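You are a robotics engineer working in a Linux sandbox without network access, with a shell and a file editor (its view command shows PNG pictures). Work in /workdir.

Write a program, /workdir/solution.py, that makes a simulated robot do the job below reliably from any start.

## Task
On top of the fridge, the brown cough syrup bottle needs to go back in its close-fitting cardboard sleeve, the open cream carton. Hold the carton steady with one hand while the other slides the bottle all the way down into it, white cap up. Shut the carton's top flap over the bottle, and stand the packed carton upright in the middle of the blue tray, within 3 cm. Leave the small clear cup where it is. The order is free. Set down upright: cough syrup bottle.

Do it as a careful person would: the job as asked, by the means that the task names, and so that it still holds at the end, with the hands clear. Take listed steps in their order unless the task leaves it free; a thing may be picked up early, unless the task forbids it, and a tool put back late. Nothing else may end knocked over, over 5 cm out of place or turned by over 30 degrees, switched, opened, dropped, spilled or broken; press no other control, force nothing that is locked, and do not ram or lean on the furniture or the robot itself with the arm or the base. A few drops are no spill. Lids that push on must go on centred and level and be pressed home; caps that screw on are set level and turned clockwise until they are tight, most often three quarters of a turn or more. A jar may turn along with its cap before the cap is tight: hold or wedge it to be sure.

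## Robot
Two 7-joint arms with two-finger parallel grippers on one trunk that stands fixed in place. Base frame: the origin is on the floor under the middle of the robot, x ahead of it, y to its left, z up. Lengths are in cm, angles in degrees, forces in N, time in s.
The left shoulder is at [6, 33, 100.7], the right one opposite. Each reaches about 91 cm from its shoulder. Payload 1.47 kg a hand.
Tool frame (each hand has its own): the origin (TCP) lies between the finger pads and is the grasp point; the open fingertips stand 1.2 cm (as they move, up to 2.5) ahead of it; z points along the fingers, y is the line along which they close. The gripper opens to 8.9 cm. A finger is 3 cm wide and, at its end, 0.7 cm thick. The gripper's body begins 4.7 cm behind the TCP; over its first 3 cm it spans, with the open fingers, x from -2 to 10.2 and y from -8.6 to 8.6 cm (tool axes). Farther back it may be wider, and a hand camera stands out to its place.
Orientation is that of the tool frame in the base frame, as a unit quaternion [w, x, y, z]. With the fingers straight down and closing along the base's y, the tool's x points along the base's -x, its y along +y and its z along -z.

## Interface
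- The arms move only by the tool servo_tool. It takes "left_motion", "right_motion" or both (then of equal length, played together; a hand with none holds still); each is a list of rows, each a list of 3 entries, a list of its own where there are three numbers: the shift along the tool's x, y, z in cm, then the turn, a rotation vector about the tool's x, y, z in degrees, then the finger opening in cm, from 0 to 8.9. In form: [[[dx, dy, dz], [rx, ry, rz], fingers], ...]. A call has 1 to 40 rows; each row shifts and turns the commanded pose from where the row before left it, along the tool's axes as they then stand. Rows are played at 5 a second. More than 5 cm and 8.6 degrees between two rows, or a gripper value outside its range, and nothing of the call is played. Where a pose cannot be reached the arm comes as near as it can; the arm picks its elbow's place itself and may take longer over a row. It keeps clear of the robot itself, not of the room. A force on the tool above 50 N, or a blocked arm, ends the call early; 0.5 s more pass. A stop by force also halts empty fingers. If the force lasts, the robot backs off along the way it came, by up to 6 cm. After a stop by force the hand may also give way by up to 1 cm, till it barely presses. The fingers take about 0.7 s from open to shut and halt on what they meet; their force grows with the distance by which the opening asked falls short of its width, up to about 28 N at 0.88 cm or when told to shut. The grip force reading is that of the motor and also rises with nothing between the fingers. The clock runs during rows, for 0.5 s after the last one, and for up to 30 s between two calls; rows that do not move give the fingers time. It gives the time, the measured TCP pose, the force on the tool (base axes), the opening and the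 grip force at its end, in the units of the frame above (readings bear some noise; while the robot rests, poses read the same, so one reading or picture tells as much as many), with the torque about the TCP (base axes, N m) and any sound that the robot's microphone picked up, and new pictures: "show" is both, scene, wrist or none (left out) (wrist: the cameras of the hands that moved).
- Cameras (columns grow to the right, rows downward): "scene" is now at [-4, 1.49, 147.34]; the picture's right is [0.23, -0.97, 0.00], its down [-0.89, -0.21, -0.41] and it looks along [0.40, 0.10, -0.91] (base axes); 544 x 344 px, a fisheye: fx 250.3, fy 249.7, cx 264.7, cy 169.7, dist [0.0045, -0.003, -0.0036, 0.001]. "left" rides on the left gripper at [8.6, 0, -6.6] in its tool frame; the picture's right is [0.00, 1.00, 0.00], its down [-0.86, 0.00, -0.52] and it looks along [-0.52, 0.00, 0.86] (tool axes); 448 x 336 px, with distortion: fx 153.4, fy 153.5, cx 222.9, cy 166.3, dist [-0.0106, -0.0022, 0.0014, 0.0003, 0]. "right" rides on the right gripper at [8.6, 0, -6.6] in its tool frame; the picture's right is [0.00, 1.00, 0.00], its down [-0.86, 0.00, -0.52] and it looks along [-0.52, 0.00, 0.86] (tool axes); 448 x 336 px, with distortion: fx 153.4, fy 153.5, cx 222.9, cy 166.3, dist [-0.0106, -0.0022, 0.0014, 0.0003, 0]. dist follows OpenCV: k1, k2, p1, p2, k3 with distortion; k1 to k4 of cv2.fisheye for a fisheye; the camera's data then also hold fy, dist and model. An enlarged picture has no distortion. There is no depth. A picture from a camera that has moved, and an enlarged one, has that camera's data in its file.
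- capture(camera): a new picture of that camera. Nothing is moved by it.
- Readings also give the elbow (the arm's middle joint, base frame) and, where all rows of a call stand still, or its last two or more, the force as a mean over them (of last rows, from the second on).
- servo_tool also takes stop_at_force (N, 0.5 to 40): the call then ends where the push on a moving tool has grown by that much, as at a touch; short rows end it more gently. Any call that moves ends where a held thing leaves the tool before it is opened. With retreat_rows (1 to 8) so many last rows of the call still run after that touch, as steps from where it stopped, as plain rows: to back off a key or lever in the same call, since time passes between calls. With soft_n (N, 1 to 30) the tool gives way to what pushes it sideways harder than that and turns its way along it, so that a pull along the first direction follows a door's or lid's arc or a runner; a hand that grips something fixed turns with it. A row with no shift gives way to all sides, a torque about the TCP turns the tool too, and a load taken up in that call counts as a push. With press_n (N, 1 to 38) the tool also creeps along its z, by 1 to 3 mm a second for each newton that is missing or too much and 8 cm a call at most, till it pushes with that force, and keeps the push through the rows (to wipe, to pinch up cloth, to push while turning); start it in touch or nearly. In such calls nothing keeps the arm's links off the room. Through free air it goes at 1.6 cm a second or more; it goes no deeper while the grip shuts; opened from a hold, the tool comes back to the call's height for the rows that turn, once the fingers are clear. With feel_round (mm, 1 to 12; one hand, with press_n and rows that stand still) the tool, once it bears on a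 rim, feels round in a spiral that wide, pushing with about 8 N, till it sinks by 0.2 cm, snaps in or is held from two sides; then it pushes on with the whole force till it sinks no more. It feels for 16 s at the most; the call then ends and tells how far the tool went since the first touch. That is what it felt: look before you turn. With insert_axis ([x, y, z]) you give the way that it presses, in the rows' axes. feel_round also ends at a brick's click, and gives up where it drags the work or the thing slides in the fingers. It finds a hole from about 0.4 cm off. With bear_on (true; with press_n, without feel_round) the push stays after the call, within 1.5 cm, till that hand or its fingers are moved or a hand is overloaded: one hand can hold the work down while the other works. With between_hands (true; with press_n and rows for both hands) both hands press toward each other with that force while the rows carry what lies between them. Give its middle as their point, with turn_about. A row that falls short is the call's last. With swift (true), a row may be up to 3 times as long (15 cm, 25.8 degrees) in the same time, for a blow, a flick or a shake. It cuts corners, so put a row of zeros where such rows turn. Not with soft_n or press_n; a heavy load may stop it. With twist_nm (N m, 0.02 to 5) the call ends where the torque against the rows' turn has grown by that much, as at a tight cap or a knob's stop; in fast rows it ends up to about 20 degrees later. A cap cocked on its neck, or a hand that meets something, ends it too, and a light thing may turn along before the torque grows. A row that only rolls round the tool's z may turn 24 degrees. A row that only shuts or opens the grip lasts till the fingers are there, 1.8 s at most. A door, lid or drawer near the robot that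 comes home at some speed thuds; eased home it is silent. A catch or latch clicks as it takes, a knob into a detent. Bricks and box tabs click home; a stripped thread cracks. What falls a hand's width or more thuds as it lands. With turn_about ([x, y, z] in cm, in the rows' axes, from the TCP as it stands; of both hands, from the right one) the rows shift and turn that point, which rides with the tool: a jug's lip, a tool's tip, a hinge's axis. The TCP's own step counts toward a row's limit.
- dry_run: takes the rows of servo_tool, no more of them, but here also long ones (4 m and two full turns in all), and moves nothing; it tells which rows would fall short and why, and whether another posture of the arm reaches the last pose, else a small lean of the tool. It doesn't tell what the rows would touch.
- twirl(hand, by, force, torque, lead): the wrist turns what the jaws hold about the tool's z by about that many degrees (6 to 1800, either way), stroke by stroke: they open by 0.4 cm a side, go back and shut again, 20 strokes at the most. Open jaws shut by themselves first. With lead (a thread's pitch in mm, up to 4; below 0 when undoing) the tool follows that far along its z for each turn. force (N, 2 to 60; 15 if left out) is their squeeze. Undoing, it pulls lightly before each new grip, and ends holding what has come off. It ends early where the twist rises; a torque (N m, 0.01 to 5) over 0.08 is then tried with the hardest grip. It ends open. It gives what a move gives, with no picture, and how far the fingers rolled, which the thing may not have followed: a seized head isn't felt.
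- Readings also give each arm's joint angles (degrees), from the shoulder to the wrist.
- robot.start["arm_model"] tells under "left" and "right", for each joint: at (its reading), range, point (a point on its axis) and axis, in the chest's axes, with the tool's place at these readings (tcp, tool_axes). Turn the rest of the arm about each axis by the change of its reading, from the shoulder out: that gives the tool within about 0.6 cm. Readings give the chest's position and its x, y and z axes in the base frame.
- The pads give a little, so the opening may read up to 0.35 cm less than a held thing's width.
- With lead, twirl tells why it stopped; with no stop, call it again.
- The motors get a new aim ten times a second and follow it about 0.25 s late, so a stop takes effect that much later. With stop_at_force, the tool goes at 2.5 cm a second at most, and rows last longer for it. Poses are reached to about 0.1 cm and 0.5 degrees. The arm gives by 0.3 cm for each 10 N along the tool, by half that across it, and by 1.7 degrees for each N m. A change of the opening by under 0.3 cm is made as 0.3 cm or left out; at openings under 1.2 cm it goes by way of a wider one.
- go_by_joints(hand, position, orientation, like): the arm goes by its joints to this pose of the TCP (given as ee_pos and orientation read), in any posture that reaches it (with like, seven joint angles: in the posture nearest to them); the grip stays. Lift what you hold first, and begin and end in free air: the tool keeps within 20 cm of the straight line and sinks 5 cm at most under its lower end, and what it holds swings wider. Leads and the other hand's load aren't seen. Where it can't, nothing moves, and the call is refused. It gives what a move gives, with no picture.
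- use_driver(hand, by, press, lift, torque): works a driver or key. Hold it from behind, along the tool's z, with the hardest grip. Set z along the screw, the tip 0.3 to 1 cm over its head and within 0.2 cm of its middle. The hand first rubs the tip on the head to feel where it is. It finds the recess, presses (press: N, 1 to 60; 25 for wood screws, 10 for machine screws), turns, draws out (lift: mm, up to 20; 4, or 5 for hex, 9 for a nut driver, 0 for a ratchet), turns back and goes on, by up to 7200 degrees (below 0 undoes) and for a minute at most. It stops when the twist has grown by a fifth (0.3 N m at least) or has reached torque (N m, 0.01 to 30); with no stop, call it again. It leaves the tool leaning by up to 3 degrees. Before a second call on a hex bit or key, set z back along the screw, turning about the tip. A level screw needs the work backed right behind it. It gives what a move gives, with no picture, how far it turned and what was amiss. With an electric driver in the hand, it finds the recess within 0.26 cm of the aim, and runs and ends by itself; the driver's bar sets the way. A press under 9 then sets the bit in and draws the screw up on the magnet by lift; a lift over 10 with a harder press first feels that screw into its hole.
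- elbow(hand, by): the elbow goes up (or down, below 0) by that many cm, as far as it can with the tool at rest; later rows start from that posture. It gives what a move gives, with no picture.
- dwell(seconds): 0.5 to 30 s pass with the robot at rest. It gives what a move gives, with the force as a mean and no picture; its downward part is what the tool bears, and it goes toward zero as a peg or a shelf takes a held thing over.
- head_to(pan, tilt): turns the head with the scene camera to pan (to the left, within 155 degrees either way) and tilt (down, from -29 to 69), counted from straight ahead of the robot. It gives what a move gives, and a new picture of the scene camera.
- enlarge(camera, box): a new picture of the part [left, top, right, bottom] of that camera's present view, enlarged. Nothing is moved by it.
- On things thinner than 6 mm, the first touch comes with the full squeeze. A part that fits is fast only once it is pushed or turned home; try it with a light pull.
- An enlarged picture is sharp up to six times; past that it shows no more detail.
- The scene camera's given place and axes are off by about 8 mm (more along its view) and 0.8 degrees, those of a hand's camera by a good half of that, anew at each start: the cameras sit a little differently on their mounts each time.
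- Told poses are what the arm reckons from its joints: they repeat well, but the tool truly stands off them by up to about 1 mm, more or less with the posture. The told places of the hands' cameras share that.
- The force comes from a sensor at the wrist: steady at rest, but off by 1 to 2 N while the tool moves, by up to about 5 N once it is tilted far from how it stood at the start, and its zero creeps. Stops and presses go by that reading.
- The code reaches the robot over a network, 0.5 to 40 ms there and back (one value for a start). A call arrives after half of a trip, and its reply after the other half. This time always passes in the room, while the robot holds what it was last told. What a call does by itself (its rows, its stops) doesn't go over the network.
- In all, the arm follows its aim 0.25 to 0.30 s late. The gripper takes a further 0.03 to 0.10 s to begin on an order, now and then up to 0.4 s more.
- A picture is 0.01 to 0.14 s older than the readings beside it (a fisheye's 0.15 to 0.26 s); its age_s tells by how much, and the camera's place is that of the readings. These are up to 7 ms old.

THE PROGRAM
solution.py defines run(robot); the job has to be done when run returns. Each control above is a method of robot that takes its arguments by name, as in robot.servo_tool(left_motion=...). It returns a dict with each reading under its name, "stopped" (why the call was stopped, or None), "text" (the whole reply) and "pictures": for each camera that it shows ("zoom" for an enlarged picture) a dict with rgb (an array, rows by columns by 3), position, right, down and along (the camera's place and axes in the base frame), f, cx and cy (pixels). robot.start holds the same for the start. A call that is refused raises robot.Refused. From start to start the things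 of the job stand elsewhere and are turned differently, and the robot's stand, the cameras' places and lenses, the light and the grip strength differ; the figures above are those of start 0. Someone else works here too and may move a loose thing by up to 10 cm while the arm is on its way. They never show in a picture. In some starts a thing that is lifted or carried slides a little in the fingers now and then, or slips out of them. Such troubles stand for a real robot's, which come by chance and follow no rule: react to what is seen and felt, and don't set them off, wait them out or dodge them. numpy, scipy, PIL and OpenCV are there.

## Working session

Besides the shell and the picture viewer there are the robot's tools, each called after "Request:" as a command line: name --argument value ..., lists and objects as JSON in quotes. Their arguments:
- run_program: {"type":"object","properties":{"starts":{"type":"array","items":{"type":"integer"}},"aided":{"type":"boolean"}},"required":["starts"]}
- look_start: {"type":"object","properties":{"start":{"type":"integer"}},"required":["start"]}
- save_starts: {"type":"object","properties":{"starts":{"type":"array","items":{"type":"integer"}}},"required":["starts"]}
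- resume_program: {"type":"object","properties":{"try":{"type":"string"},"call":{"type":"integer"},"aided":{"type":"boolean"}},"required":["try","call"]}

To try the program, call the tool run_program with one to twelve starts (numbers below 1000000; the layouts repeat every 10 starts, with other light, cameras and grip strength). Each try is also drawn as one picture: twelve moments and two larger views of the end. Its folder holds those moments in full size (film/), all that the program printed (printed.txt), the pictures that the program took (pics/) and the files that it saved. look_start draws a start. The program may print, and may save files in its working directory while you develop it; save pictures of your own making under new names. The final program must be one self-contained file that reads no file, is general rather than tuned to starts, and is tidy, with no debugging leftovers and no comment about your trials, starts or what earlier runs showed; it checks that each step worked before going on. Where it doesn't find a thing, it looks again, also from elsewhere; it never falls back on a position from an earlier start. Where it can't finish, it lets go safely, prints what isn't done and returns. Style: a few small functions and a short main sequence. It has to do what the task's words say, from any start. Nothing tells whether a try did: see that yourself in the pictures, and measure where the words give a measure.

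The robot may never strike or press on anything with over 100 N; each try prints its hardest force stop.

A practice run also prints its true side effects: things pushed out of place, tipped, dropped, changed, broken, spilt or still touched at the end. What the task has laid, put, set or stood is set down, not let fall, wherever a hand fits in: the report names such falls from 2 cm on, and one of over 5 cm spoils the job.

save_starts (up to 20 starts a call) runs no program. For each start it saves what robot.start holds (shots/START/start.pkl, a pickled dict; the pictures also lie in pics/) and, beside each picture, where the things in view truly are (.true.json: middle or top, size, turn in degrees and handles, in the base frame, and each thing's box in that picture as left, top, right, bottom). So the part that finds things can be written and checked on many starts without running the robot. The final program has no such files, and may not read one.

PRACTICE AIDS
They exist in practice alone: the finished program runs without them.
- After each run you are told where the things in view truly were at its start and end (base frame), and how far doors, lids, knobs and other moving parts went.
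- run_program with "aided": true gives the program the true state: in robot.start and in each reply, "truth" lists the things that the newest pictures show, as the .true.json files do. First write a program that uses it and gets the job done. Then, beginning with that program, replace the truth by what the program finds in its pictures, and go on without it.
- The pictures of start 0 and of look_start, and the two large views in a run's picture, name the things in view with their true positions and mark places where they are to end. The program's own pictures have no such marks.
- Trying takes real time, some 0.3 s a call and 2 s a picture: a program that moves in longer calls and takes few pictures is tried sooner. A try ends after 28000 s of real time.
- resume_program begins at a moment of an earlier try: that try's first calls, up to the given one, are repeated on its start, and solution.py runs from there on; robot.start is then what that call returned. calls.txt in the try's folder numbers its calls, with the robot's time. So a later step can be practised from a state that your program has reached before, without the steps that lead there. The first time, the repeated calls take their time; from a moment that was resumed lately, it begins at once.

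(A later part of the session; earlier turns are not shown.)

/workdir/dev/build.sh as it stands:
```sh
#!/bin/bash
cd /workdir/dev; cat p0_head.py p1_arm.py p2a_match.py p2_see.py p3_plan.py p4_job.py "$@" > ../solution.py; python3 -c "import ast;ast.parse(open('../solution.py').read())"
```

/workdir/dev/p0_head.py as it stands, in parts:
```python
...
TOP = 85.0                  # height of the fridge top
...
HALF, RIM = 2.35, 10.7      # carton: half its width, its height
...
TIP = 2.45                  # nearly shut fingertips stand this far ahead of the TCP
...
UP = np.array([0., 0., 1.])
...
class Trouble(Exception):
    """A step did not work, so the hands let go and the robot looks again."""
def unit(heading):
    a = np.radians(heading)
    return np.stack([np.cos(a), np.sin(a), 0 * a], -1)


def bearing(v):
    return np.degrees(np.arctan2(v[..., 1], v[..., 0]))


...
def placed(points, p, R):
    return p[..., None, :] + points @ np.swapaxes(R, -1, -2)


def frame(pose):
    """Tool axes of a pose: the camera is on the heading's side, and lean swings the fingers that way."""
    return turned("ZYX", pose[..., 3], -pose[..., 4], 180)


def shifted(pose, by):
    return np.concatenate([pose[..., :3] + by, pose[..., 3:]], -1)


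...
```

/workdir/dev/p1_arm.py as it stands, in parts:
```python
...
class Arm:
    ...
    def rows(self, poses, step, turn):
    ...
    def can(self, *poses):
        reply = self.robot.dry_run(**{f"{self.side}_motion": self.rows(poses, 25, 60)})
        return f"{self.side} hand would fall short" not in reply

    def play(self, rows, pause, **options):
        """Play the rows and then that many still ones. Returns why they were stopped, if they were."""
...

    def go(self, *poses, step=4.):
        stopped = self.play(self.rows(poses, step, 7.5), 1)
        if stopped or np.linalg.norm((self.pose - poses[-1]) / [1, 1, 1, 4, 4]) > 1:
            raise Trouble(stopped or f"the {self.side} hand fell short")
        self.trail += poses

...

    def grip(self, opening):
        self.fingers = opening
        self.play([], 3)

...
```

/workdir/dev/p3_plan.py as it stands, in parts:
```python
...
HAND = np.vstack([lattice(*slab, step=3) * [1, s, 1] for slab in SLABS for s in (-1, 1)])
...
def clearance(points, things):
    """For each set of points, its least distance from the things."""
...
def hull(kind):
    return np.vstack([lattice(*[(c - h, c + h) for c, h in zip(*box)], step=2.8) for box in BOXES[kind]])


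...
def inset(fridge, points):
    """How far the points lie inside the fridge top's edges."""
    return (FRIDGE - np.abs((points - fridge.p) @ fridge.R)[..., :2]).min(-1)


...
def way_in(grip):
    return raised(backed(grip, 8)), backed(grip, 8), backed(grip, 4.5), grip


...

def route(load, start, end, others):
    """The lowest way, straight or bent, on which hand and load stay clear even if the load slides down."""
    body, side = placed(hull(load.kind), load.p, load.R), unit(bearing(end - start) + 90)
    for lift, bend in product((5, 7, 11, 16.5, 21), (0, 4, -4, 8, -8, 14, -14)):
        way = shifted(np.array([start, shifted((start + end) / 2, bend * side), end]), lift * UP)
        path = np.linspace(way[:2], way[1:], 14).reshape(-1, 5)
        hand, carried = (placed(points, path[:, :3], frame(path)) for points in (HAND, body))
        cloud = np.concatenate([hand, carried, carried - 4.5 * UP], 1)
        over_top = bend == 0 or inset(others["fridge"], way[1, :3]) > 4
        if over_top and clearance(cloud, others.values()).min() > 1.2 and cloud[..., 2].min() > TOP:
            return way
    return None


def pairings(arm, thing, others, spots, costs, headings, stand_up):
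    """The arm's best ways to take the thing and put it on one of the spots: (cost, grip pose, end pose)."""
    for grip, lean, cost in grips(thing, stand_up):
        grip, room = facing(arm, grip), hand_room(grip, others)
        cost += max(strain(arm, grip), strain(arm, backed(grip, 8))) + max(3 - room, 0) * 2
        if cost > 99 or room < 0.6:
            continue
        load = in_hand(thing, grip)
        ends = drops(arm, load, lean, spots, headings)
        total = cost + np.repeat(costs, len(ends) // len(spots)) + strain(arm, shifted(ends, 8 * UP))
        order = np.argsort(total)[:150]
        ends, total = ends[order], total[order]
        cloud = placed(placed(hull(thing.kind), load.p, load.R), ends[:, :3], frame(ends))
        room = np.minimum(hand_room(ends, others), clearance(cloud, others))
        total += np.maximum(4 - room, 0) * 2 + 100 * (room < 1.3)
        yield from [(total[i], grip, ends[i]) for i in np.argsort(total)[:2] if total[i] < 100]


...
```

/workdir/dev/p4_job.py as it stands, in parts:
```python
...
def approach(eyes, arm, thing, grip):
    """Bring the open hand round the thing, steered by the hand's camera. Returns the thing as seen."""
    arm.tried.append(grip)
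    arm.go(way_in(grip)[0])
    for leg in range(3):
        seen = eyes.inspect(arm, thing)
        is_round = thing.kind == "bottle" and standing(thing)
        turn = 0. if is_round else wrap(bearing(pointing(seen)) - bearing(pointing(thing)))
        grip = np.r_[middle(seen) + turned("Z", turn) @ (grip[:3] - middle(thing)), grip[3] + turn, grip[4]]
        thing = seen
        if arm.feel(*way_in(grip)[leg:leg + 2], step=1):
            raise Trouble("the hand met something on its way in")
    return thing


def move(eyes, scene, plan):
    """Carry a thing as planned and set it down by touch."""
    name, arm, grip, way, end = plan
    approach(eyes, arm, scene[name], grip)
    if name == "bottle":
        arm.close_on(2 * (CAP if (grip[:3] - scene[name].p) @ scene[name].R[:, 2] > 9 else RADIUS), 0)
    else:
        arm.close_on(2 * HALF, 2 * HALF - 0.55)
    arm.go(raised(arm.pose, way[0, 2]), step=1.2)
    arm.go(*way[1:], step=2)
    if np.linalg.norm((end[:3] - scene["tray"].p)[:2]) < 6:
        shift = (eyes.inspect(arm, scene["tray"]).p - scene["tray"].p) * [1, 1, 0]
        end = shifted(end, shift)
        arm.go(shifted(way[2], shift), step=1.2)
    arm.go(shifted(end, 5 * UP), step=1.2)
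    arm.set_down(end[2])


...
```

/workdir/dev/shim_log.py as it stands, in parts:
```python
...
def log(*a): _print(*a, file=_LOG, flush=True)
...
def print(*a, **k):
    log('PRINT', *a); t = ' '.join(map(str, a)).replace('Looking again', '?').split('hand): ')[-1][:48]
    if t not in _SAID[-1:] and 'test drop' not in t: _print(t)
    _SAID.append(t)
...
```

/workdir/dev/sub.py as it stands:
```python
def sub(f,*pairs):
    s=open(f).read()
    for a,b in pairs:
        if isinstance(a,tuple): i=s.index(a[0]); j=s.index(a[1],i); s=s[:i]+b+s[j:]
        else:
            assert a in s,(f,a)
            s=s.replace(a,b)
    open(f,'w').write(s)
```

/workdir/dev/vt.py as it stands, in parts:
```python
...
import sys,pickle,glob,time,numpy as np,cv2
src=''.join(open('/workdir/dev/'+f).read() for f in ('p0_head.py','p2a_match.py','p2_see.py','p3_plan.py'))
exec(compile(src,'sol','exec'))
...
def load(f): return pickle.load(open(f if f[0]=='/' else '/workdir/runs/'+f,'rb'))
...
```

Request:
run_program --starts '[0,2,3,4,5,7,8,9,41,36]' --aided true

```text
start 0: the program ran to its end; ended at 195 s after 113 calls; force stops 0; side effects: none; picture: runs/019_start0/film.png
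truly, at the start (base frame, cm): cough syrup bottle middle [47.6, 24.0, 89.8], turned 179.0 degrees; opened cough syrup carton middle [64.6, -22.9, 90.3], turned 29.0 degrees; opened cough syrup carton top [64.6, -22.9, 85.3], turned 29.0 degrees; cough syrup carton flap middle [62.8, -19.6, 97.6], turned to 125.0 degrees (shut 0.0, open 170.0); blue stock tray top [63.4, 0.6, 85.3], turned -33.0 degrees; lid middle [47.6, 24.0, 94.2], turned 179.0 degrees; dosing cup middle [55.0, 26.8, 87.1], turned -180.0 degrees; blue stock tray middle [63.4, 0.6, 87.5], turned -33.0 degrees
truly, at the end (base frame, cm): opened cough syrup carton middle [63.4, 0.3, 90.7], turned -119.0 degrees; opened cough syrup carton top [63.4, 0.3, 85.7], turned -119.0 degrees; cough syrup carton flap middle [63.4, 0.3, 96.2], turned to -0.0 degrees (shut 0.0, open 170.0); blue stock tray top [63.4, 0.6, 85.3], turned -33.0 degrees; dosing cup middle [55.0, 26.8, 87.1], turned -180.0 degrees
truly, parts that move: cough syrup carton flap turns from 0 (shut) to 170 (open) degrees: 125 at the start, -0 to 125.3 on the way, -0 at the end; top supply chest drawer slides from 0 (shut) to 445 (open) mm: 0 at the start, 0 to 0 on the way, 0 at the end; light switch rocker turns from -7 (shut) to 7 (open) degrees: 7 at the start, 7 to 7 on the way, 7 at the end
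Done: the packed carton stands in the middle of

start 2: the program ran to its end; ended at 404 s after 234 calls; force stops 0; side effects: none; picture: runs/019_start2/film.png
truly, at the start (base frame, cm): cough syrup bottle middle [62.3, 7.9, 89.8], turned -168.0 degrees; opened cough syrup carton middle [40.6, -19.8, 90.3], turned -159.0 degrees; opened cough syrup carton top [40.6, -19.8, 85.3], turned -159.0 degrees; cough syrup carton flap middle [42.0, -23.3, 97.6], turned to 125.0 degrees (shut 0.0, open 170.0); blue stock tray top [74.4, -16.8, 85.3], turned -87.0 degrees; lid middle [62.3, 7.9, 94.2], turned -168.0 degrees; dosing cup middle [50.0, 7.4, 87.1], turned -180.0 degrees
truly, at the end (base frame, cm): cough syrup bottle middle [74.6, -16.8, 90.6], turned 111.0 degrees; opened cough syrup carton middle [74.7, -16.8, 90.7], turned -167.0 degrees; opened cough syrup carton top [74.7, -16.8, 85.7], turned -167.0 degrees; cough syrup carton flap middle [74.7, -16.8, 96.2], turned to -0.0 degrees (shut 0.0, open 170.0); blue stock tray top [74.4, -16.8, 85.3], turned -87.0 degrees
truly, parts that move: cough syrup carton flap turns from 0 (shut) to 170 (open) degrees: 125 at the start, -0 to 126 on the way, -0 at the end; light switch rocker turns from -7 (shut) to 7 (open) degrees: 7 at the start, 7 to 7 on the way, 7 at the end; door lever turns from 0 (shut) to 40 (open) degrees: -0 at the start, -0 to -0 on the way, -0 at the end
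?: the fingers closed on nothing of the right wi
Done: the packed carton stands in the middle of

start 3: the program ran to its end; ended at 286 s after 175 calls; force stops 0; side effects: stock tray was pushed out of place; picture: runs/019_start3/film.png
truly, at the start (base frame, cm): cough syrup bottle middle [63.3, 26.4, 89.8], turned 177.0 degrees; opened cough syrup carton middle [57.4, -12.3, 90.3], turned -63.0 degrees; opened cough syrup carton top [57.4, -12.3, 85.3], turned -63.0 degrees; cough syrup carton flap middle [60.7, -10.5, 97.6], turned to 125.0 degrees (shut 0.0, open 170.0); blue stock tray top [75.4, 6.9, 85.3], turned 70.0 degrees
truly, at the end (base frame, cm): opened cough syrup carton middle [64.8, 9.0, 90.7], turned -22.0 degrees; opened cough syrup carton top [64.8, 9.0, 85.7], turned -22.0 degrees; cough syrup carton flap middle [64.8, 9.0, 96.2], turned to -0.0 degrees (shut 0.0, open 170.0); blue stock tray top [64.6, 9.1, 85.3], turned 72.0 degrees
truly, parts that move: cough syrup carton flap turns from 0 (shut) to 170 (open) degrees: 125 at the start, -0 to 125.5 on the way, -0 at the end; light switch rocker turns from -7 (shut) to 7 (open) degrees: 7 at the start, 7 to 7 on the way, 7 at the end
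the held thing left the tool; the commanded pose
?: the left hand fell short
Done: the packed carton stands in the middle of

start 4: the program ran to its end; ended at 198 s after 116 calls; force stops 0; side effects: none; picture: runs/019_start4/film.png
truly, at the start (base frame, cm): cough syrup bottle middle [50.5, -0.2, 89.8], turned -32.0 degrees; opened cough syrup carton middle [61.6, -22.0, 90.3], turned 92.0 degrees; opened cough syrup carton top [61.6, -22.0, 85.3], turned 92.0 degrees; cough syrup carton flap middle [57.9, -22.1, 97.6], turned to 125.0 degrees (shut 0.0, open 170.0); blue stock tray top [83.4, 9.2, 85.3], turned -166.0 degrees; lid middle [50.5, -0.2, 94.2], turned -32.0 degrees; dosing cup middle [62.9, 22.0, 87.1], turned -180.0 degrees
truly, at the end (base frame, cm): opened cough syrup carton middle [83.7, 9.4, 90.7], turned 163.0 degrees; opened cough syrup carton top [83.7, 9.4, 85.7], turned 163.0 degrees; cough syrup carton flap middle [83.7, 9.4, 96.2], turned to -0.0 degrees (shut 0.0, open 170.0); blue stock tray top [83.4, 9.2, 85.3], turned -166.0 degrees
truly, parts that move: cough syrup carton flap turns from 0 (shut) to 170 (open) degrees: 125 at the start, -0 to 125.5 on the way, -0 at the end; top supply chest drawer slides from 0 (shut) to 445 (open) mm: 0 at the start, 0 to 0 on the way, 0 at the end; light switch rocker turns from -7 (shut) to 7 (open) degrees: 7 at the start, 7 to 7 on the way, 7 at the end; door lever turns from 0 (shut) to 40 (open) degrees: -0 at the start, -0 to -0 on the way, -0 at the end
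Done: the packed carton stands in the middle of

start 5: the program ran to its end; ended at 197 s after 116 calls; force stops 0; side effects: none; picture: runs/019_start5/film.png
truly, at the start (base frame, cm): cough syrup bottle middle [61.0, 20.9, 89.8], turned 6.0 degrees; opened cough syrup carton middle [42.2, -16.6, 90.3], turned 155.0 degrees; opened cough syrup carton top [42.2, -16.6, 85.3], turned 155.0 degrees; cough syrup carton flap middle [40.6, -20.0, 97.6], turned to 125.0 degrees (shut 0.0, open 170.0); blue stock tray top [61.9, -8.3, 85.3], turned -11.0 degrees; lid middle [61.0, 20.9, 94.2], turned 6.0 degrees; dosing cup middle [51.9, 22.0, 87.1], turned -180.0 degrees; blue stock tray middle [61.9, -8.3, 87.5], turned -11.0 degrees
truly, at the end (base frame, cm): cough syrup bottle middle [62.1, -8.2, 90.6], turned -47.0 degrees; opened cough syrup carton middle [62.2, -8.3, 90.7], turned -156.0 degrees; opened cough syrup carton top [62.2, -8.3, 85.7], turned -156.0 degrees; cough syrup carton flap middle [62.2, -8.3, 96.2], turned to -0.0 degrees (shut 0.0, open 170.0); blue stock tray top [61.9, -8.3, 85.3], turned -11.0 degrees; dosing cup middle [51.9, 22.0, 87.1], turned -180.0 degrees
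truly, parts that move: cough syrup carton flap turns from 0 (shut) to 170 (open) degrees: 125 at the start, -0 to 125.6 on the way, -0 at the end; light switch rocker turns from -7 (shut) to 7 (open) degrees: 7 at the start, 7 to 7 on the way, 7 at the end; door lever turns from 0 (shut) to 40 (open) degrees: -0 at the start, -0 to -0 on the way, -0 at the end
Done: the packed carton stands in the middle of

start 7: the program ran to its end; ended at 261 s after 139 calls; force stops 0; side effects: none; picture: runs/019_start7/film.png
truly, at the start (base frame, cm): cough syrup bottle middle [49.2, -2.7, 89.8], turned -83.0 degrees; opened cough syrup carton middle [70.7, -17.9, 90.3], turned 27.0 degrees; opened cough syrup carton top [70.7, -17.9, 85.3], turned 27.0 degrees; cough syrup carton flap middle [69.0, -14.5, 97.6], turned to 125.0 degrees (shut 0.0, open 170.0); blue stock tray top [80.4, 2.0, 85.3], turned -180.0 degrees; lid middle [49.2, -2.7, 94.2], turned -83.0 degrees; dosing cup middle [63.4, 22.0, 87.1], turned -180.0 degrees
truly, at the end (base frame, cm): cough syrup bottle middle [80.7, 2.3, 90.6], turned 42.0 degrees; opened cough syrup carton middle [80.6, 2.1, 90.7], turned 24.0 degrees; opened cough syrup carton top [80.6, 2.1, 85.7], turned 24.0 degrees; cough syrup carton flap middle [80.6, 2.1, 96.2], turned to -0.0 degrees (shut 0.0, open 170.0); blue stock tray top [80.4, 2.0, 85.3], turned -180.0 degrees
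truly, parts that move: cough syrup carton flap turns from 0 (shut) to 170 (open) degrees: 125 at the start, -0 to 125.6 on the way, -0 at the end; top supply chest drawer slides from 0 (shut) to 445 (open) mm: 0 at the start, 0 to 0 on the way, 0 at the end; light switch rocker turns from -7 (shut) to 7 (open) degrees: 7 at the start, 7 to 7 on the way, 7 at the end
Done: the packed carton stands in the middle of

start 8: the program ran to its end; ended at 201 s after 116 calls; force stops 0; side effects: none; picture: runs/019_start8/film.png
truly, at the start (base frame, cm): cough syrup bottle middle [45.1, 13.5, 89.8], turned -114.0 degrees; opened cough syrup carton middle [49.6, -13.8, 90.3], turned 126.0 degrees; opened cough syrup carton top [49.6, -13.8, 85.3], turned 126.0 degrees; cough syrup carton flap middle [46.6, -16.0, 97.6], turned to 125.0 degrees (shut 0.0, open 170.0); blue stock tray top [76.4, 3.1, 85.3], turned 86.0 degrees; lid middle [45.1, 13.5, 94.2], turned -114.0 degrees; dosing cup middle [55.0, 7.8, 87.1], turned -180.0 degrees
truly, at the end (base frame, cm): opened cough syrup carton middle [76.7, 3.0, 90.7], turned -23.0 degrees; opened cough syrup carton top [76.7, 3.0, 85.7], turned -23.0 degrees; cough syrup carton flap middle [76.7, 3.0, 96.2], turned to -0.0 degrees (shut 0.0, open 170.0); blue stock tray top [76.4, 3.1, 85.3], turned 86.0 degrees
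truly, parts that move: cough syrup carton flap turns from 0 (shut) to 170 (open) degrees: 125 at the start, -0 to 125.6 on the way, -0 at the end; light switch rocker turns from -7 (shut) to 7 (open) degrees: 7 at the start, 7 to 7 on the way, 7 at the end
Done: the packed carton stands in the middle of

start 9: the program ran to its end; ended at 262 s after 136 calls; force stops 0; side effects: none; picture: runs/019_start9/film.png
truly, at the start (base frame, cm): cough syrup bottle middle [83.7, 21.2, 89.8], turned -129.0 degrees; opened cough syrup carton middle [65.6, 10.9, 90.3], turned 54.0 degrees; opened cough syrup carton top [65.6, 10.9, 85.3], turned 54.0 degrees; cough syrup carton flap middle [62.6, 13.1, 97.6], turned to 125.0 degrees (shut 0.0, open 170.0); blue stock tray top [81.4, -2.9, 85.3], turned -176.0 degrees; blue stock tray middle [81.4, -2.9, 87.5], turned -176.0 degrees; dosing cup middle [66.2, 22.0, 87.1], turned -180.0 degrees
truly, at the end (base frame, cm): cough syrup bottle middle [81.6, -3.0, 90.6], turned -64.0 degrees; opened cough syrup carton middle [81.5, -3.0, 90.7], turned 21.0 degrees; opened cough syrup carton top [81.5, -3.0, 85.7], turned 21.0 degrees; cough syrup carton flap middle [81.5, -3.0, 96.2], turned to -0.0 degrees (shut 0.0, open 170.0); blue stock tray top [81.4, -2.9, 85.3], turned -176.0 degrees
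truly, parts that move: cough syrup carton flap turns from 0 (shut) to 170 (open) degrees: 125 at the start, -0 to 125.5 on the way, -0 at the end; light switch rocker turns from -7 (shut) to 7 (open) degrees: 7 at the start, 7 to 7 on the way, 7 at the end; door lever turns from 0 (shut) to 40 (open) degrees: -0 at the start, -0 to -0 on the way, -0 at the end
Done: the packed carton stands in the middle of

start 41: the program ran to its end; ended at 205 s after 116 calls; force stops 0; side effects: none; picture: runs/019_start41/film.png
truly, at the start (base frame, cm): cough syrup bottle middle [51.7, 18.2, 89.8], turned -138.0 degrees; opened cough syrup carton middle [48.6, 5.4, 90.3], turned 96.0 degrees; opened cough syrup carton top [48.6, 5.4, 85.3], turned 96.0 degrees; cough syrup carton flap middle [44.9, 5.0, 97.6], turned to 125.0 degrees (shut 0.0, open 170.0); blue stock tray top [72.7, 16.5, 85.3], turned -74.0 degrees; lid middle [51.7, 18.2, 94.2], turned -138.0 degrees; dosing cup middle [50.0, 26.0, 87.1], turned -180.0 degrees
truly, at the end (base frame, cm): opened cough syrup carton middle [72.8, 16.5, 90.7], turned -104.0 degrees; opened cough syrup carton top [72.8, 16.5, 85.7], turned -104.0 degrees; cough syrup carton flap middle [72.8, 16.5, 96.2], turned to -0.0 degrees (shut 0.0, open 170.0); blue stock tray top [72.7, 16.5, 85.3], turned -74.0 degrees; dosing cup middle [50.0, 26.0, 87.1], turned -180.0 degrees
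truly, parts that move: cough syrup carton flap turns from 0 (shut) to 170 (open) degrees: 125 at the start, -0 to 125.6 on the way, -0 at the end; light switch rocker turns from -7 (shut) to 7 (open) degrees: 7 at the start, 7 to 7 on the way, 7 at the end; door lever turns from 0 (shut) to 40 (open) degrees: -0 at the start, -0 to -0 on the way, -0 at the end
Done: the packed carton stands in the middle of

start 36: the program ran to its end; ended at 434 s after 237 calls; force stops 0; side effects: none; picture: runs/019_start36/film.png
truly, at the start (base frame, cm): cough syrup bottle middle [47.8, 25.4, 89.8], turned 146.0 degrees; opened cough syrup carton middle [52.8, -10.0, 90.3], turned -89.0 degrees; opened cough syrup carton top [52.8, -10.0, 85.3], turned -89.0 degrees; cough syrup carton flap middle [56.6, -9.9, 97.6], turned to 125.0 degrees (shut 0.0, open 170.0); blue stock tray top [72.8, -2.4, 85.3], turned 1.0 degrees; lid middle [47.8, 25.4, 94.2], turned 146.0 degrees; dosing cup middle [50.0, 16.4, 87.1], turned -180.0 degrees
truly, at the end (base frame, cm): cough syrup bottle middle [73.1, -2.3, 90.6], turned -55.0 degrees; opened cough syrup carton middle [72.9, -2.3, 90.7], turned 24.0 degrees; opened cough syrup carton top [72.9, -2.3, 85.7], turned 24.0 degrees; cough syrup carton flap middle [72.9, -2.3, 96.2], turned to -0.0 degrees (shut 0.0, open 170.0); blue stock tray top [72.8, -2.4, 85.3], turned 1.0 degrees; dosing cup middle [48.1, 13.7, 87.1], turned 175.0 degrees
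truly, parts that move: cough syrup carton flap turns from 0 (shut) to 170 (open) degrees: 125 at the start, -0 to 125 on the way, -0 at the end; light switch rocker turns from -7 (shut) to 7 (open) degrees: 7 at the start, 7 to 7 on the way, 7 at the end; door lever turns from 0 (shut) to 40 (open) degrees: -0 at the start, -0 to -0 on the way, -0 at the end
the held thing left the tool; the commanded pose
Done: the packed carton stands in the middle of
```

```bash
cd /workdir/runs; grep -v "^   z" 019_start3/log.txt | awk '/PRINT Looking/{c++} c>=1' | sed 's/<<module>//; s/array//g; s/{.scene.*//' | head -52 | cut -c1-210; grep -E "SCENE|PLAN" 019_start3/log.txt | head -4 | sed 's/{.scene.*//'
```

```text
PRINT Looking again: stopped in row 9 (left hand): the held thing left the tool; the commanded pose is now the measured one
#116 191s let_go<park l [ 48.39  10.21 107.  ] h-17 l35.3 F[-0.1, -0.3, -0.1] w4.16 g0.0 j[-2, -26, 30, 137, 12, 32, 3]  
#117 194s park<clear_hands l [ 34.99  42.06 117.05] h-18 l-0.2 F[0.1, -0.3, -0.2] w4.16 g0.1 j[-8, -30, -6, 110, -3, 99, -31]  
#118 195s grip<park l [ 35.    42.06 117.04] h-18 l-0.2 F[0.2, -0.4, 0.2] w7.57 g0.1 j[-8, -30, -6, 110, -3, 99, -31]  
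#119 196s park<clear_hands l [ 35.01  41.96 117.01] h0 l-0.1 F[0.0, -0.3, 0.0] w7.57 g0.0 j[-9, -30, -5, 111, -3, 99, -14]  
SCENE fridge(73.2,5.8,1) shut(51.6,8.5,-11) tray(76.9,6.8,71) cup(70.0,27.3,-1) 
PLAN carton ('left', ([ 51.63,   8.51,  92.4 , -10.76,  35.  ]), ([ 76.91,   6.83,  92.7 , -20.27,  35.  ]), 'lift', 11.0, 'bend', 0) 4.5s
#123 204s approach<move l [ 47.05   9.39 106.99] h-11 l34.8 F[0.4, -0.2, 0.0] w7.57 g0.1 j[-1, -28, 31, 136, 5, 34, 18]  
#126 209s feel<approach l [47.4  10.05 99.03] h-11 l35.4 F[-0.1, -0.5, 0.3] w7.57 g0.1 j[-5, -23, 36, 146, 1, 19, 22]  
#129 211s feel<approach l [49.43  9.56 96.05] h-11 l34.9 F[0.0, -0.3, 0.2] w7.57 g0.0 j[-12, -15, 43, 145, -6, 14, 27]  
#132 214s feel<approach l [51.99  9.18 92.48] h-11 l35.0 F[0.2, -0.2, 0.2] w7.57 g0.0 j[-34, -5, 60, 141, -32, 9, 46]  
#133 216s grip<close_on l [51.99  9.19 92.48] h-11 l34.9 F[-0.1, -0.6, 0.5] w4.8 g16.3 j[-34, -5, 60, 141, -31, 9, 45]  
#134 219s move l [ 51.91   9.17 103.4 ] h-11 l35.1 F[0.0, -0.2, -1.7] w4.68 g16.9 j[-11, -17, 39, 134, 0, 26, 19]  
#135 222s move l [ 76.9    6.79 103.58] h-20 l34.9 F[0.0, -0.4, -1.6] w4.68 g16.2 j[-6, 38, 38, 74, -33, 42, 17]  
#138 224s move l [ 75.32   6.91 103.7 ] h-20 l35.0 F[0.3, -0.5, -1.7] w4.68 g16.0 j[-7, 35, 39, 79, -32, 40, 18]  
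#139 226s move l [75.68  6.67 98.86] h-20 l35.9 F[1.7, -1.0, 9.0] w4.68 g16.6 j[-6, 37, 35, 84, -36, 32, 21]  
PRINT Looking again: the left hand fell short
#140 230s let_go<park l [ 51.87   9.38 102.62] h-12 l33.8 F[0.4, -0.2, -1.4] w4.68 g16.3 j[-14, -17, 42, 134, 2, 26, 16]  
#141 233s feel<set_down l [51.9   9.26 98.92] h-12 l34.0 F[0.3, -0.5, -0.4] w4.68 g16.5 j[-17, -14, 46, 138, -2, 20, 20] TOUCH 
#142 234s feel<set_down l [51.82  9.27 98.92] h-12 l34.0 F[0.5, -0.4, -0.1] w4.68 g16.0 j[-17, -14, 46, 138, -2, 20, 20] TOUCH 
#143 236s grip<let_go l [51.83  9.27 98.92] h-12 l34.0 F[0.1, -0.6, 0.1] w7.6 g0.1 j[-17, -14, 46, 138, -2, 20, 20]  
#144 237s let_go<park l [ 47.96  10.17 104.74] h-12 l34.0 F[0.1, -0.4, -0.1] w7.6 g0.1 j[-6, -27, 35, 138, 9, 31, 12]  
#145 240s park<clear_hands l [ 34.92  41.91 116.96] h-12 l0.0 F[0.4, -0.7, -0.1] w7.6 g0.0 j[-11, -30, -4, 111, -2, 99, -26]  
#146 241s grip<park l [ 34.93  41.9  116.93] h-12 l-0.1 F[0.2, -0.5, -0.3] w7.6 g0.2 j[-11, -30, -4, 111, -2, 99, -26]  
#147 242s park<clear_hands l [ 35.01  41.99 117.06] h0 l0.0 F[0.2, -0.3, 0.0] w7.6 g0.0 j[-8, -30, -6, 111, -3, 99, -14]  
SCENE fridge(73.1,5.8,1) shut(52.2,8.6,-12) tray(65.4,8.7,73) cup(70.0,27.3,-2) 
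PLAN carton ('left', ([  52.21,    8.6 ,   93.4 , -102.23,   20.  ]), ([ 65.43,   8.73,  93.7 , -22.23,  20.  ]), 'lift', 11.0, 'bend', 0) 7.9s
#151 254s approach<move l [ 52.71  11.16 106.99] h258 l20.0 F[0.4, -0.3, 0.0] w7.6 g0.0 j[19, 5, -3, 97, 21, 78, -90]  
#154 258s feel<approach l [ 52.74  12.07 100.92] h258 l20.1 F[-0.3, -0.3, 0.0] w7.6 g0.0 j[18, 5, -3, 106, 22, 69, -94]  
#157 261s feel<approach l [52.5  10.83 97.61] h257 l20.1 F[0.1, -0.3, -0.1] w7.6 g0.1 j[19, 7, -2, 109, 23, 64, -96]  
#160 264s feel<approach l [52.24  9.32 93.38] h258 l20.1 F[0.1, -0.5, -0.3] w7.6 g0.0 j[20, 9, -1, 113, 24, 57, -95]  
#161 265s grip<close_on l [52.25  9.33 93.39] h258 l20.0 F[0.3, -0.5, 0.5] w4.6 g12.0 j[20, 9, -1, 113, 24, 57, -95]  
#162 268s move l [ 52.28   9.31 104.41] h258 l20.1 F[0.2, -0.4, -1.5] w4.6 g11.5 j[19, 5, -1, 101, 21, 73, -89]  
#163 271s move l [ 65.44   8.77 104.64] h-22 l19.7 F[0.0, -0.3, -1.3] w4.6 g11.6 j[28, 17, -7, 89, 2, 54, -1]  
#166 272s move l [ 64.6    8.97 104.69] h-22 l19.9 F[0.3, -0.4, -1.6] w4.6 g11.8 j[28, 15, -7, 91, 3, 54, -2]  
#167 274s move l [64.64  9.07 98.63] h-22 l20.3 F[0.2, -0.4, -1.6] w4.6 g11.6 j[28, 17, -6, 99, 3, 44, -2]  
#168 278s feel<set_down l [64.66  9.04 93.4 ] h-22 l20.3 F[0.4, -0.4, 0.0] w4.6 g11.7 j[27, 20, -6, 104, 3, 36, -2] TOUCH 
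#169 279s grip<let_go l [64.66  9.04 93.4 ] h-22 l20.3 F[0.3, -0.4, -0.1] w7.64 g0.0 j[27, 20, -6, 104, 3, 36, -2]  
#170 281s let_go<park l [62.36  9.96 99.96] h-22 l20.3 F[0.0, -0.4, 0.0] w7.64 g0.1 j[28, 12, -6, 104, 2, 44, -1]  
#171 284s park<clear_hands l [ 34.99  41.95 117.09] h-22 l-0.2 F[-0.1, -0.2, 0.0] w7.64 g0.0 j[15, -32, -20, 110, -11, 101, -26]  
#172 285s grip<park l [ 35.    41.94 117.07] h-22 l-0.3 F[0.5, -0.3, 0.1] w7.64 g0.1 j[15, -32, -20, 110, -11, 101, -26]  
#173 286s park<clear_hands l [ 35.01  42.01 116.93] h0 l-0.0 F[0.4, -0.2, -0.2] w7.64 g0.0 j[-8, -30, -6, 111, -3, 99, -14]  
SCENE fridge(73.1,5.8,1) shut(65.5,8.6,68) tray(65.4,8.8,73) cup(70.0,27.3,2) 
PRINT Done: the packed carton stands in the middle of the tray.
SCENE fridge(72.7,6.7,1) open(56.8,-12.7,28) bottle(62.5,27.4,-6) tray(76.4,7.7,71) 
PLAN carton ('right', array([ 54.87, -13.74,  93.3 ,  27.67,  20.  ]), array([ 50.05,   9.56,  93.3 , -17.79,  20.  ]), 'lift', 5.0, 'bend', 0) 2.3s
SCENE fridge(73.1,5.8,1) open(51.8,8.2,-18) bottle(63.0,26.5,-5) tray(76.9,6.9,71) cup(48.9,-13.2,-10) 
SCENE fridge(73.1,5.8,1) shut(51.9,8.3,-17) tray(76.9,6.8,71) cup(70.0,27.3,-1) 
```

View /workdir/runs/019_start3/film.png

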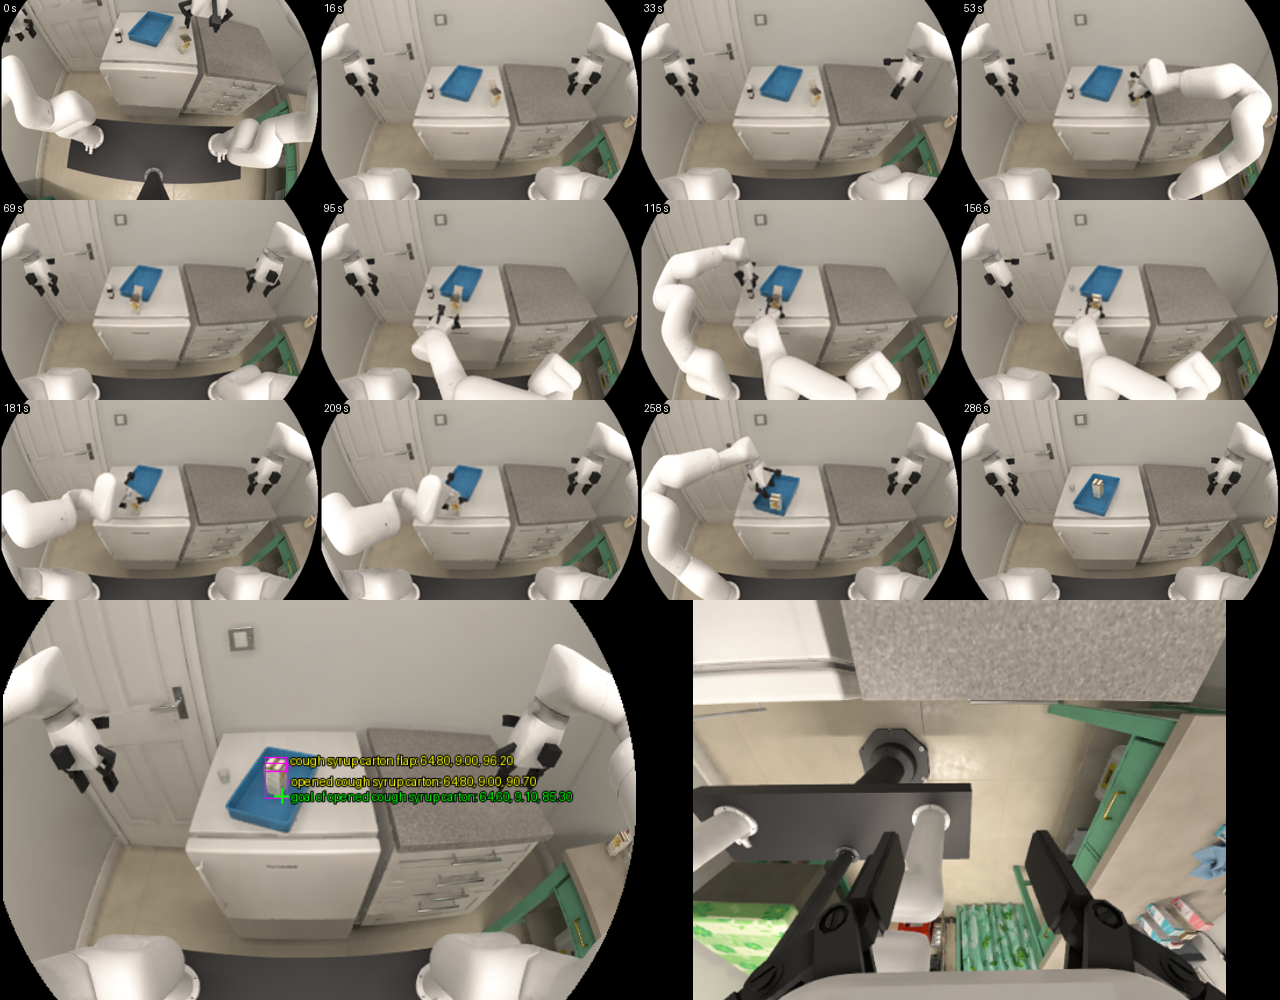

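```bash
cd /workdir/runs/019_start3; ls z13*pkl z16*pkl; python3 - <<'E'
import pickle,glob,cv2,numpy as np
ims=[]
for f in ('z137_left.pkl','z165_left.pkl'):
    d=pickle.load(open(f,'rb')); ims.append(d['pic']['rgb'][:333,:448,::-1]); print([ (t['name'],t.get('centre'),t.get('tilt')) for t in d['truth'] if 'centre' in t])
cv2.imwrite('/workdir/pics/m.png',np.hstack([cv2.resize(i,(448,333)) for i in ims]))
E
grep -E "^#1(0[89]|1[0-5]) " log.txt | cut -c1-200
```

```text
z131_left.pkl
z137_left.pkl
z165_left.pkl
[('cough syrup bottle', [77.1, 6.9, 95.3], 3), ('opened cough syrup carton', [77.0, 6.8, 95.5], 3), ('cough syrup carton flap', [76.7, 6.9, 101.0], None), ('blue stock tray', [75.4, 6.9, 87.5], 0), ('dosing cup', [69.8, 27.0, 87.1], 0), ('light switch rocker', [98.4, 22.0, 124.3], None)]
[('cough syrup bottle', [65.5, 8.8, 101.8], 0), ('opened cough syrup carton', [65.6, 8.7, 102.0], 1), ('cough syrup carton flap', [65.6, 8.7, 107.5], None), ('blue stock tray', [64.6, 9.1, 87.5], 0), ('dosing cup', [69.8, 27.0, 87.1], 0), ('light switch rocker', [98.4, 22.0, 124.3], None)]
#110 183s feel<approach l [49.84  9.73 96.11] h-18 l35.0 F[-0.1, -0.6, 0.0] w7.64 g0.1 j[-4, -13, 33, 145, -1, 12, 13]  
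#113 186s feel<approach l [52.31  9.03 92.47] h-18 l35.1 F[0.1, -0.3, 0.2] w7.64 g0.1 j[-21, -3, 46, 141, -28, 6, 35]  
#114 188s grip<close_on l [52.3   9.03 92.46] h-18 l35.1 F[0.0, -0.3, 0.0] w4.8 g16.5 j[-21, -3, 46, 141, -28, 6, 35]  
#115 190s move<<module> l [ 52.22   9.02 101.26] h-18 l35.2 F[-0.5, -0.5, -0.2] w4.16 g0.2 j[-9, -14, 37, 136, 4, 21, 9] the held thing left the tool 
```

View /workdir/pics/m.png

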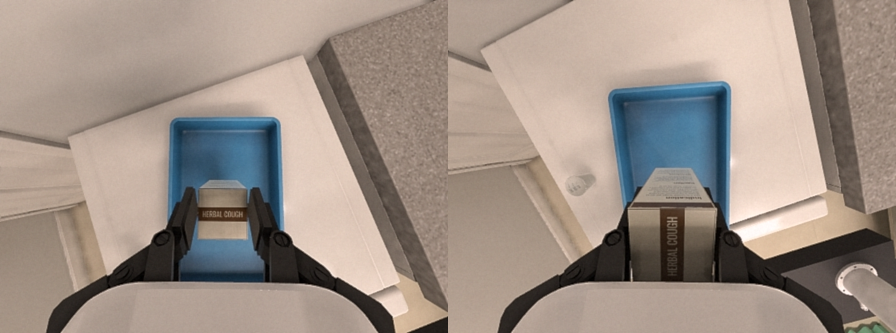

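```bash
cd /workdir/runs; f(){ sed 's/<<module>//; s/array//g; s/{.scene.*//; s/ j\[[^]]*\]//' | cut -c1-170; }; grep -E "SCENE|PLAN|PRINT|close_on" 019_start2/log.txt | f | head -14; echo; grep -E "SCENE|PLAN|PRINT|left the tool" 019_start36/log.txt | f | head -24; grep -h "SCENE" 019_start3/log.txt | grep -o "cup([^)]*)" | tr '\n' ' '; grep "z.*find cup" 019_start3/log.txt
```

```text
SCENE fridge(64.9,2.1,-1) open(41.0,-19.1,-70) bottle(63.1,8.2,-6) tray(75.0,-16.8,93) cup(51.0,7.8,3) 
PLAN bottle ('right', ([63.07,  8.19, 95.1 , 53.85, 65.  ]), ([61.5 , 18.8 , 95.1 , 43.01, 65.  ]), 'lift', 5.0, 'bend', 0) 3.6s
#27 46s grip<close_on r [62.28  7.95 95.09] h54 l64.6 F[0.1, -0.1, 0.3] w2.81 g27.9  
SCENE fridge(64.9,2.1,-1) open(41.0,-19.1,-69) bottle(62.6,19.1,-11) tray(75.0,-16.7,93) cup(51.0,7.8,4) 
PLAN carton ('left', ([ 40.22, -17.07,  93.3 , -69.42,  20.  ]), ([44.91, 21.64, 93.3 , -7.1 , 20.  ]), 'lift', 11.0, 'bend', 0) 6.0s
#50 89s grip<close_on l [ 39.8  -17.77  93.29] h-69 l20.3 F[-0.2, 0.0, 0.1] w4.55 g15.1  
SCENE fridge(65.0,2.3,-1) open(48.2,21.6,-7) bottle(62.7,19.1,-9) tray(75.0,-16.8,93) cup(51.0,7.8,3) 
#72 130s grip<close_on r [38.06 22.25 98.17] h-6 l70.0 F[-0.1, 0.2, 0.1] w4.29 g0.0  
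PRINT Looking again: the fingers closed on nothing of the right width
SCENE fridge(65.0,2.3,-1) open(48.2,21.6,-7) bottle(62.7,19.1,-9) tray(75.0,-16.8,93) cup(51.0,7.8,3) 
#89 159s grip<close_on r [37.97 22.16 98.46] h-6 l70.0 F[0.1, 0.2, 0.0] w4.29 g0.1  
PRINT Looking again: the fingers closed on nothing of the right width
SCENE fridge(65.0,2.3,-1) open(48.2,21.6,-7) bottle(62.6,19.1,-15) tray(75.0,-16.7,93) cup(51.0,7.8,4) 
#106 188s grip<close_on r [38.11 22.23 97.88] h-6 l69.9 F[0.2, 0.0, 0.1] w4.29 g0.1  

SCENE fridge(63.8,2.2,-1) open(52.0,-10.2,-0) bottle(47.9,25.3,-15) tray(72.3,-2.6,180) cup(50.0,16.3,-8) 
PLAN carton ('right', ([ 53.04, -10.22,  96.5 ,  -0.05,   0.  ]), ([ 47.91,   3.38,  96.5 , 100.06,   0.  ]), 'lift', 5.0, 'bend', 0) 4.7s
SCENE fridge(63.7,2.2,-1) open(47.6,2.5,97) bottle(47.9,25.3,-13) tray(72.3,-2.6,0) cup(50.0,16.3,-6) 
#63 106s fetch_bottle<fill l [ 47.82  25.53 105.8 ] h40 l0.4 F[0.0, 0.1, 0.3] w0.0 g15.9 the held thing left the tool 
PRINT Looking again: stopped in row 9 (left hand): the held thing left the tool; the commanded pose is now the measured one
SCENE fridge(63.7,2.2,-1) open(47.7,2.6,96) bottle(49.4,18.6,-50 LYING) tray(72.3,-2.6,0) cup(48.1,13.5,-49) 
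PLAN bottle None 0.0s
PLAN bottle ('left', ([ 46.48,  22.  ,  88.3 , -49.92,   0.  ]), ([ 57.93,  25.78,  88.3 , -90.  ,   0.  ]), 'lift', 11.0, 'bend', 0) 9.9s
#87 151s move l [46.36 22.1  93.04] h-49 l-0.3 F[-0.6, -0.2, -0.1] w0.0 g15.3 the held thing left the tool 
PRINT Looking again: stopped in row 5 (left hand): the held thing left the tool; the commanded pose is now the measured one
SCENE fridge(63.7,2.2,-1) open(47.6,2.6,96) bottle(48.9,18.7,-50 LYING) tray(72.3,-2.6,0) cup(48.1,13.5,-8) 
PLAN bottle None 0.0s
PLAN bottle ('left', ([ 46.05,  22.21,  88.3 , 129.56,   0.  ]), ([ 59.44,  21.43,  88.3 , -30.  ,   0.  ]), 'lift', 11.0, 'bend', 0) 9.7s
SCENE fridge(63.7,2.2,-1) open(47.6,2.6,96) bottle(55.9,23.6,150 LYING) tray(72.3,-2.6,0) cup(48.1,13.5,-7) 
PLAN bottle ('left', ([ 55.02,  24.12,  88.73, 149.54, -30.  ]), ([ 60.96,  21.59,  91.  , -11.74,  60.  ]), 'lift', 7.0, 'bend', 0) 8.7s
SCENE fridge(63.7,2.2,-1) open(47.7,2.6,96) bottle(63.5,20.8,-0) tray(72.3,-2.6,0) cup(48.1,13.5,-7) 
PLAN bottle ('left', ([63.54, 20.84, 95.1 , 29.87,  0.  ]), ([ 45.91,  23.81,  95.1 , -12.97,   0.  ]), 'lift', 5.0, 'bend', 0) 4.0s
SCENE fridge(63.7,2.2,-1) open(47.6,2.6,96) bottle(46.2,23.8,1) tray(72.3,-2.6,0) cup(48.1,13.5,-7) 
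SCENE fridge(63.8,2.2,-1) shut(47.7,2.6,-83) tray(72.4,-2.6,0) cup(48.1,13.5,-7) 
PLAN carton ('right', ([47.7 ,  2.59, 92.4 ,  7.08, 35.  ]), ([72.4 , -2.61, 92.7 , 24.58, 35.  ]), 'lift', 11.0, 'bend', 0) 3.5s
SCENE fridge(63.7,2.2,-1) shut(72.8,-2.7,114) tray(72.6,-2.6,180) cup(48.0,13.5,-7) 
PRINT Done: the packed carton stands in the middle of the tray.
cup(48.9,-13.2,-10) cup(70.0,27.3,-1) cup(70.0,27.3,-1) cup(70.0,27.3,-2) cup(70.0,27.3,2)    z9 find cup(72.2,29.6,-30) 2.0 
   z12 find cup(49.0,-13.2,-3) 3.1 
   z18 find cup(48.7,26.0,6) 2.9 
   z44 find cup(69.6,28.1,-31) 1.9 
   z47 find cup(48.9,-13.2,-10) 3.9 
   z102 find cup(70.0,27.3,-1) 8.7 
   z121 find cup(70.0,27.3,-1) 9.2 
   z149 find cup(70.0,27.3,-2) 9.3 
   z175 find cup(70.0,27.3,2) 8.9 
```

```bash
cd /workdir/dev; python3 - <<'E'
from sub import sub
sub('p1_arm.py',
(('    def go(self','    def grip(self'),'''    def go(self, *poses, step=4., **options):
        """Move through the poses. Tells whether a touch, if one was asked for, ended the move."""
        stopped = self.play(self.rows(poses, step, 7.5), 1, **options)
        if stopped and "as much as was asked" in stopped:
            return True
        if stopped or np.linalg.norm((self.pose - poses[-1]) / [1, 1, 1, 4, 4]) > 1:
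            raise Trouble(stopped or f"the {self.side} hand fell short")
        self.trail += poses
        return False

    def feel(self, *poses, step=0.3, force=4):
        return self.go(*poses, step=step, stop_at_force=force)

'''))
sub('p4_job.py',
('''    arm.tried.append(grip)
''','''    if not arm.can(*way_in(grip)):
        arm.tried += 4 * [grip]
        raise Trouble(f"the {arm.side} hand cannot get there")
    arm.tried.append(grip)
'''),
('''    arm.go(shifted(end, 5 * UP), step=1.2)
''',''))
sub('p3_plan.py',
(('def route(','def pairings'),'''def route(load, start, end, others):
    """The lowest way, straight or bent, on which hand and load stay clear even if the load slides to the fingertips."""
    body, side = placed(hull(load.kind), load.p, load.R), unit(bearing(end - start) + 90)
    upward = frame(end)[2]
    slide = load.p @ upward + RIM - min(upward @ [x, 0, TIP] for x in (-1.5, 1.5)) if upward @ load.R[:, 2] > 0.7 else 4.5
    for lift, bend in product((5, 7, 9, 12, 16.5, 21), (0, 4, -4, 8, -8, 14, -14)):
        way = shifted(np.array([start, shifted((start + end) / 2, bend * side), end]), lift * UP)
        path = np.linspace(way[:2], way[1:], 14).reshape(-1, 5)
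        hand, carried = (placed(points, path[:, :3], frame(path)) for points in (HAND, body))
        cloud = np.concatenate([hand, carried, carried - (slide - 0.5) * UP], 1)
        over_top = bend == 0 or inset(others["fridge"], way[1, :3]) > 4
        if over_top and clearance(cloud, others.values()).min() > 1.2 and carried[..., 2].min() > TOP + 4.5:
            return way
    return None


'''))
E
cd ../runs; python3 - <<'E'
import glob,re,numpy as np
CUP=[(55,26.8),(50,26),(50,7.4),(69.8,27),(62.9,22),(51.9,22),(50,16.4),(63.4,22),(55,7.8),(66.2,22)]
out={}
for f in sorted(glob.glob('01[279]_*/log.txt')):
    l=int(f.split('start')[1].split('/')[0])%10; s=''
    for line in open(f):
        if line.startswith('SCENE'):
            m=re.search(r'cup\(([-\d.]+),([-\d.]+)',line)
            s+='-' if not m else 'o' if np.hypot(float(m[1])-CUP[l][0],float(m[2])-CUP[l][1])<4 else 'X'
    out.setdefault(l,[]).append(s)
for l in sorted(out): print(l,out[l])
E
```

```text
0 ['oooo', 'oooo', 'oooo']
1 ['oooo', 'oooo', 'oooo']
2 ['ooooo', 'ooooo', 'oooooooooo']
3 ['XXoooo', 'XXoo', '-Xoooo']
4 ['oooooooooooooooo', 'ooooo', 'ooooo', 'oooo']
5 ['ooooo', 'ooooo', 'oooo', 'oooo']
6 ['oooooooooooooooo', 'oooo', 'oooooooooo', 'ooooooooo']
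7 ['ooooo', 'ooooooo', 'ooooo', 'ooooo']
8 ['oooo', 'oooo', 'oooo']
9 ['oooooo', 'ooooo', 'ooooo']
```

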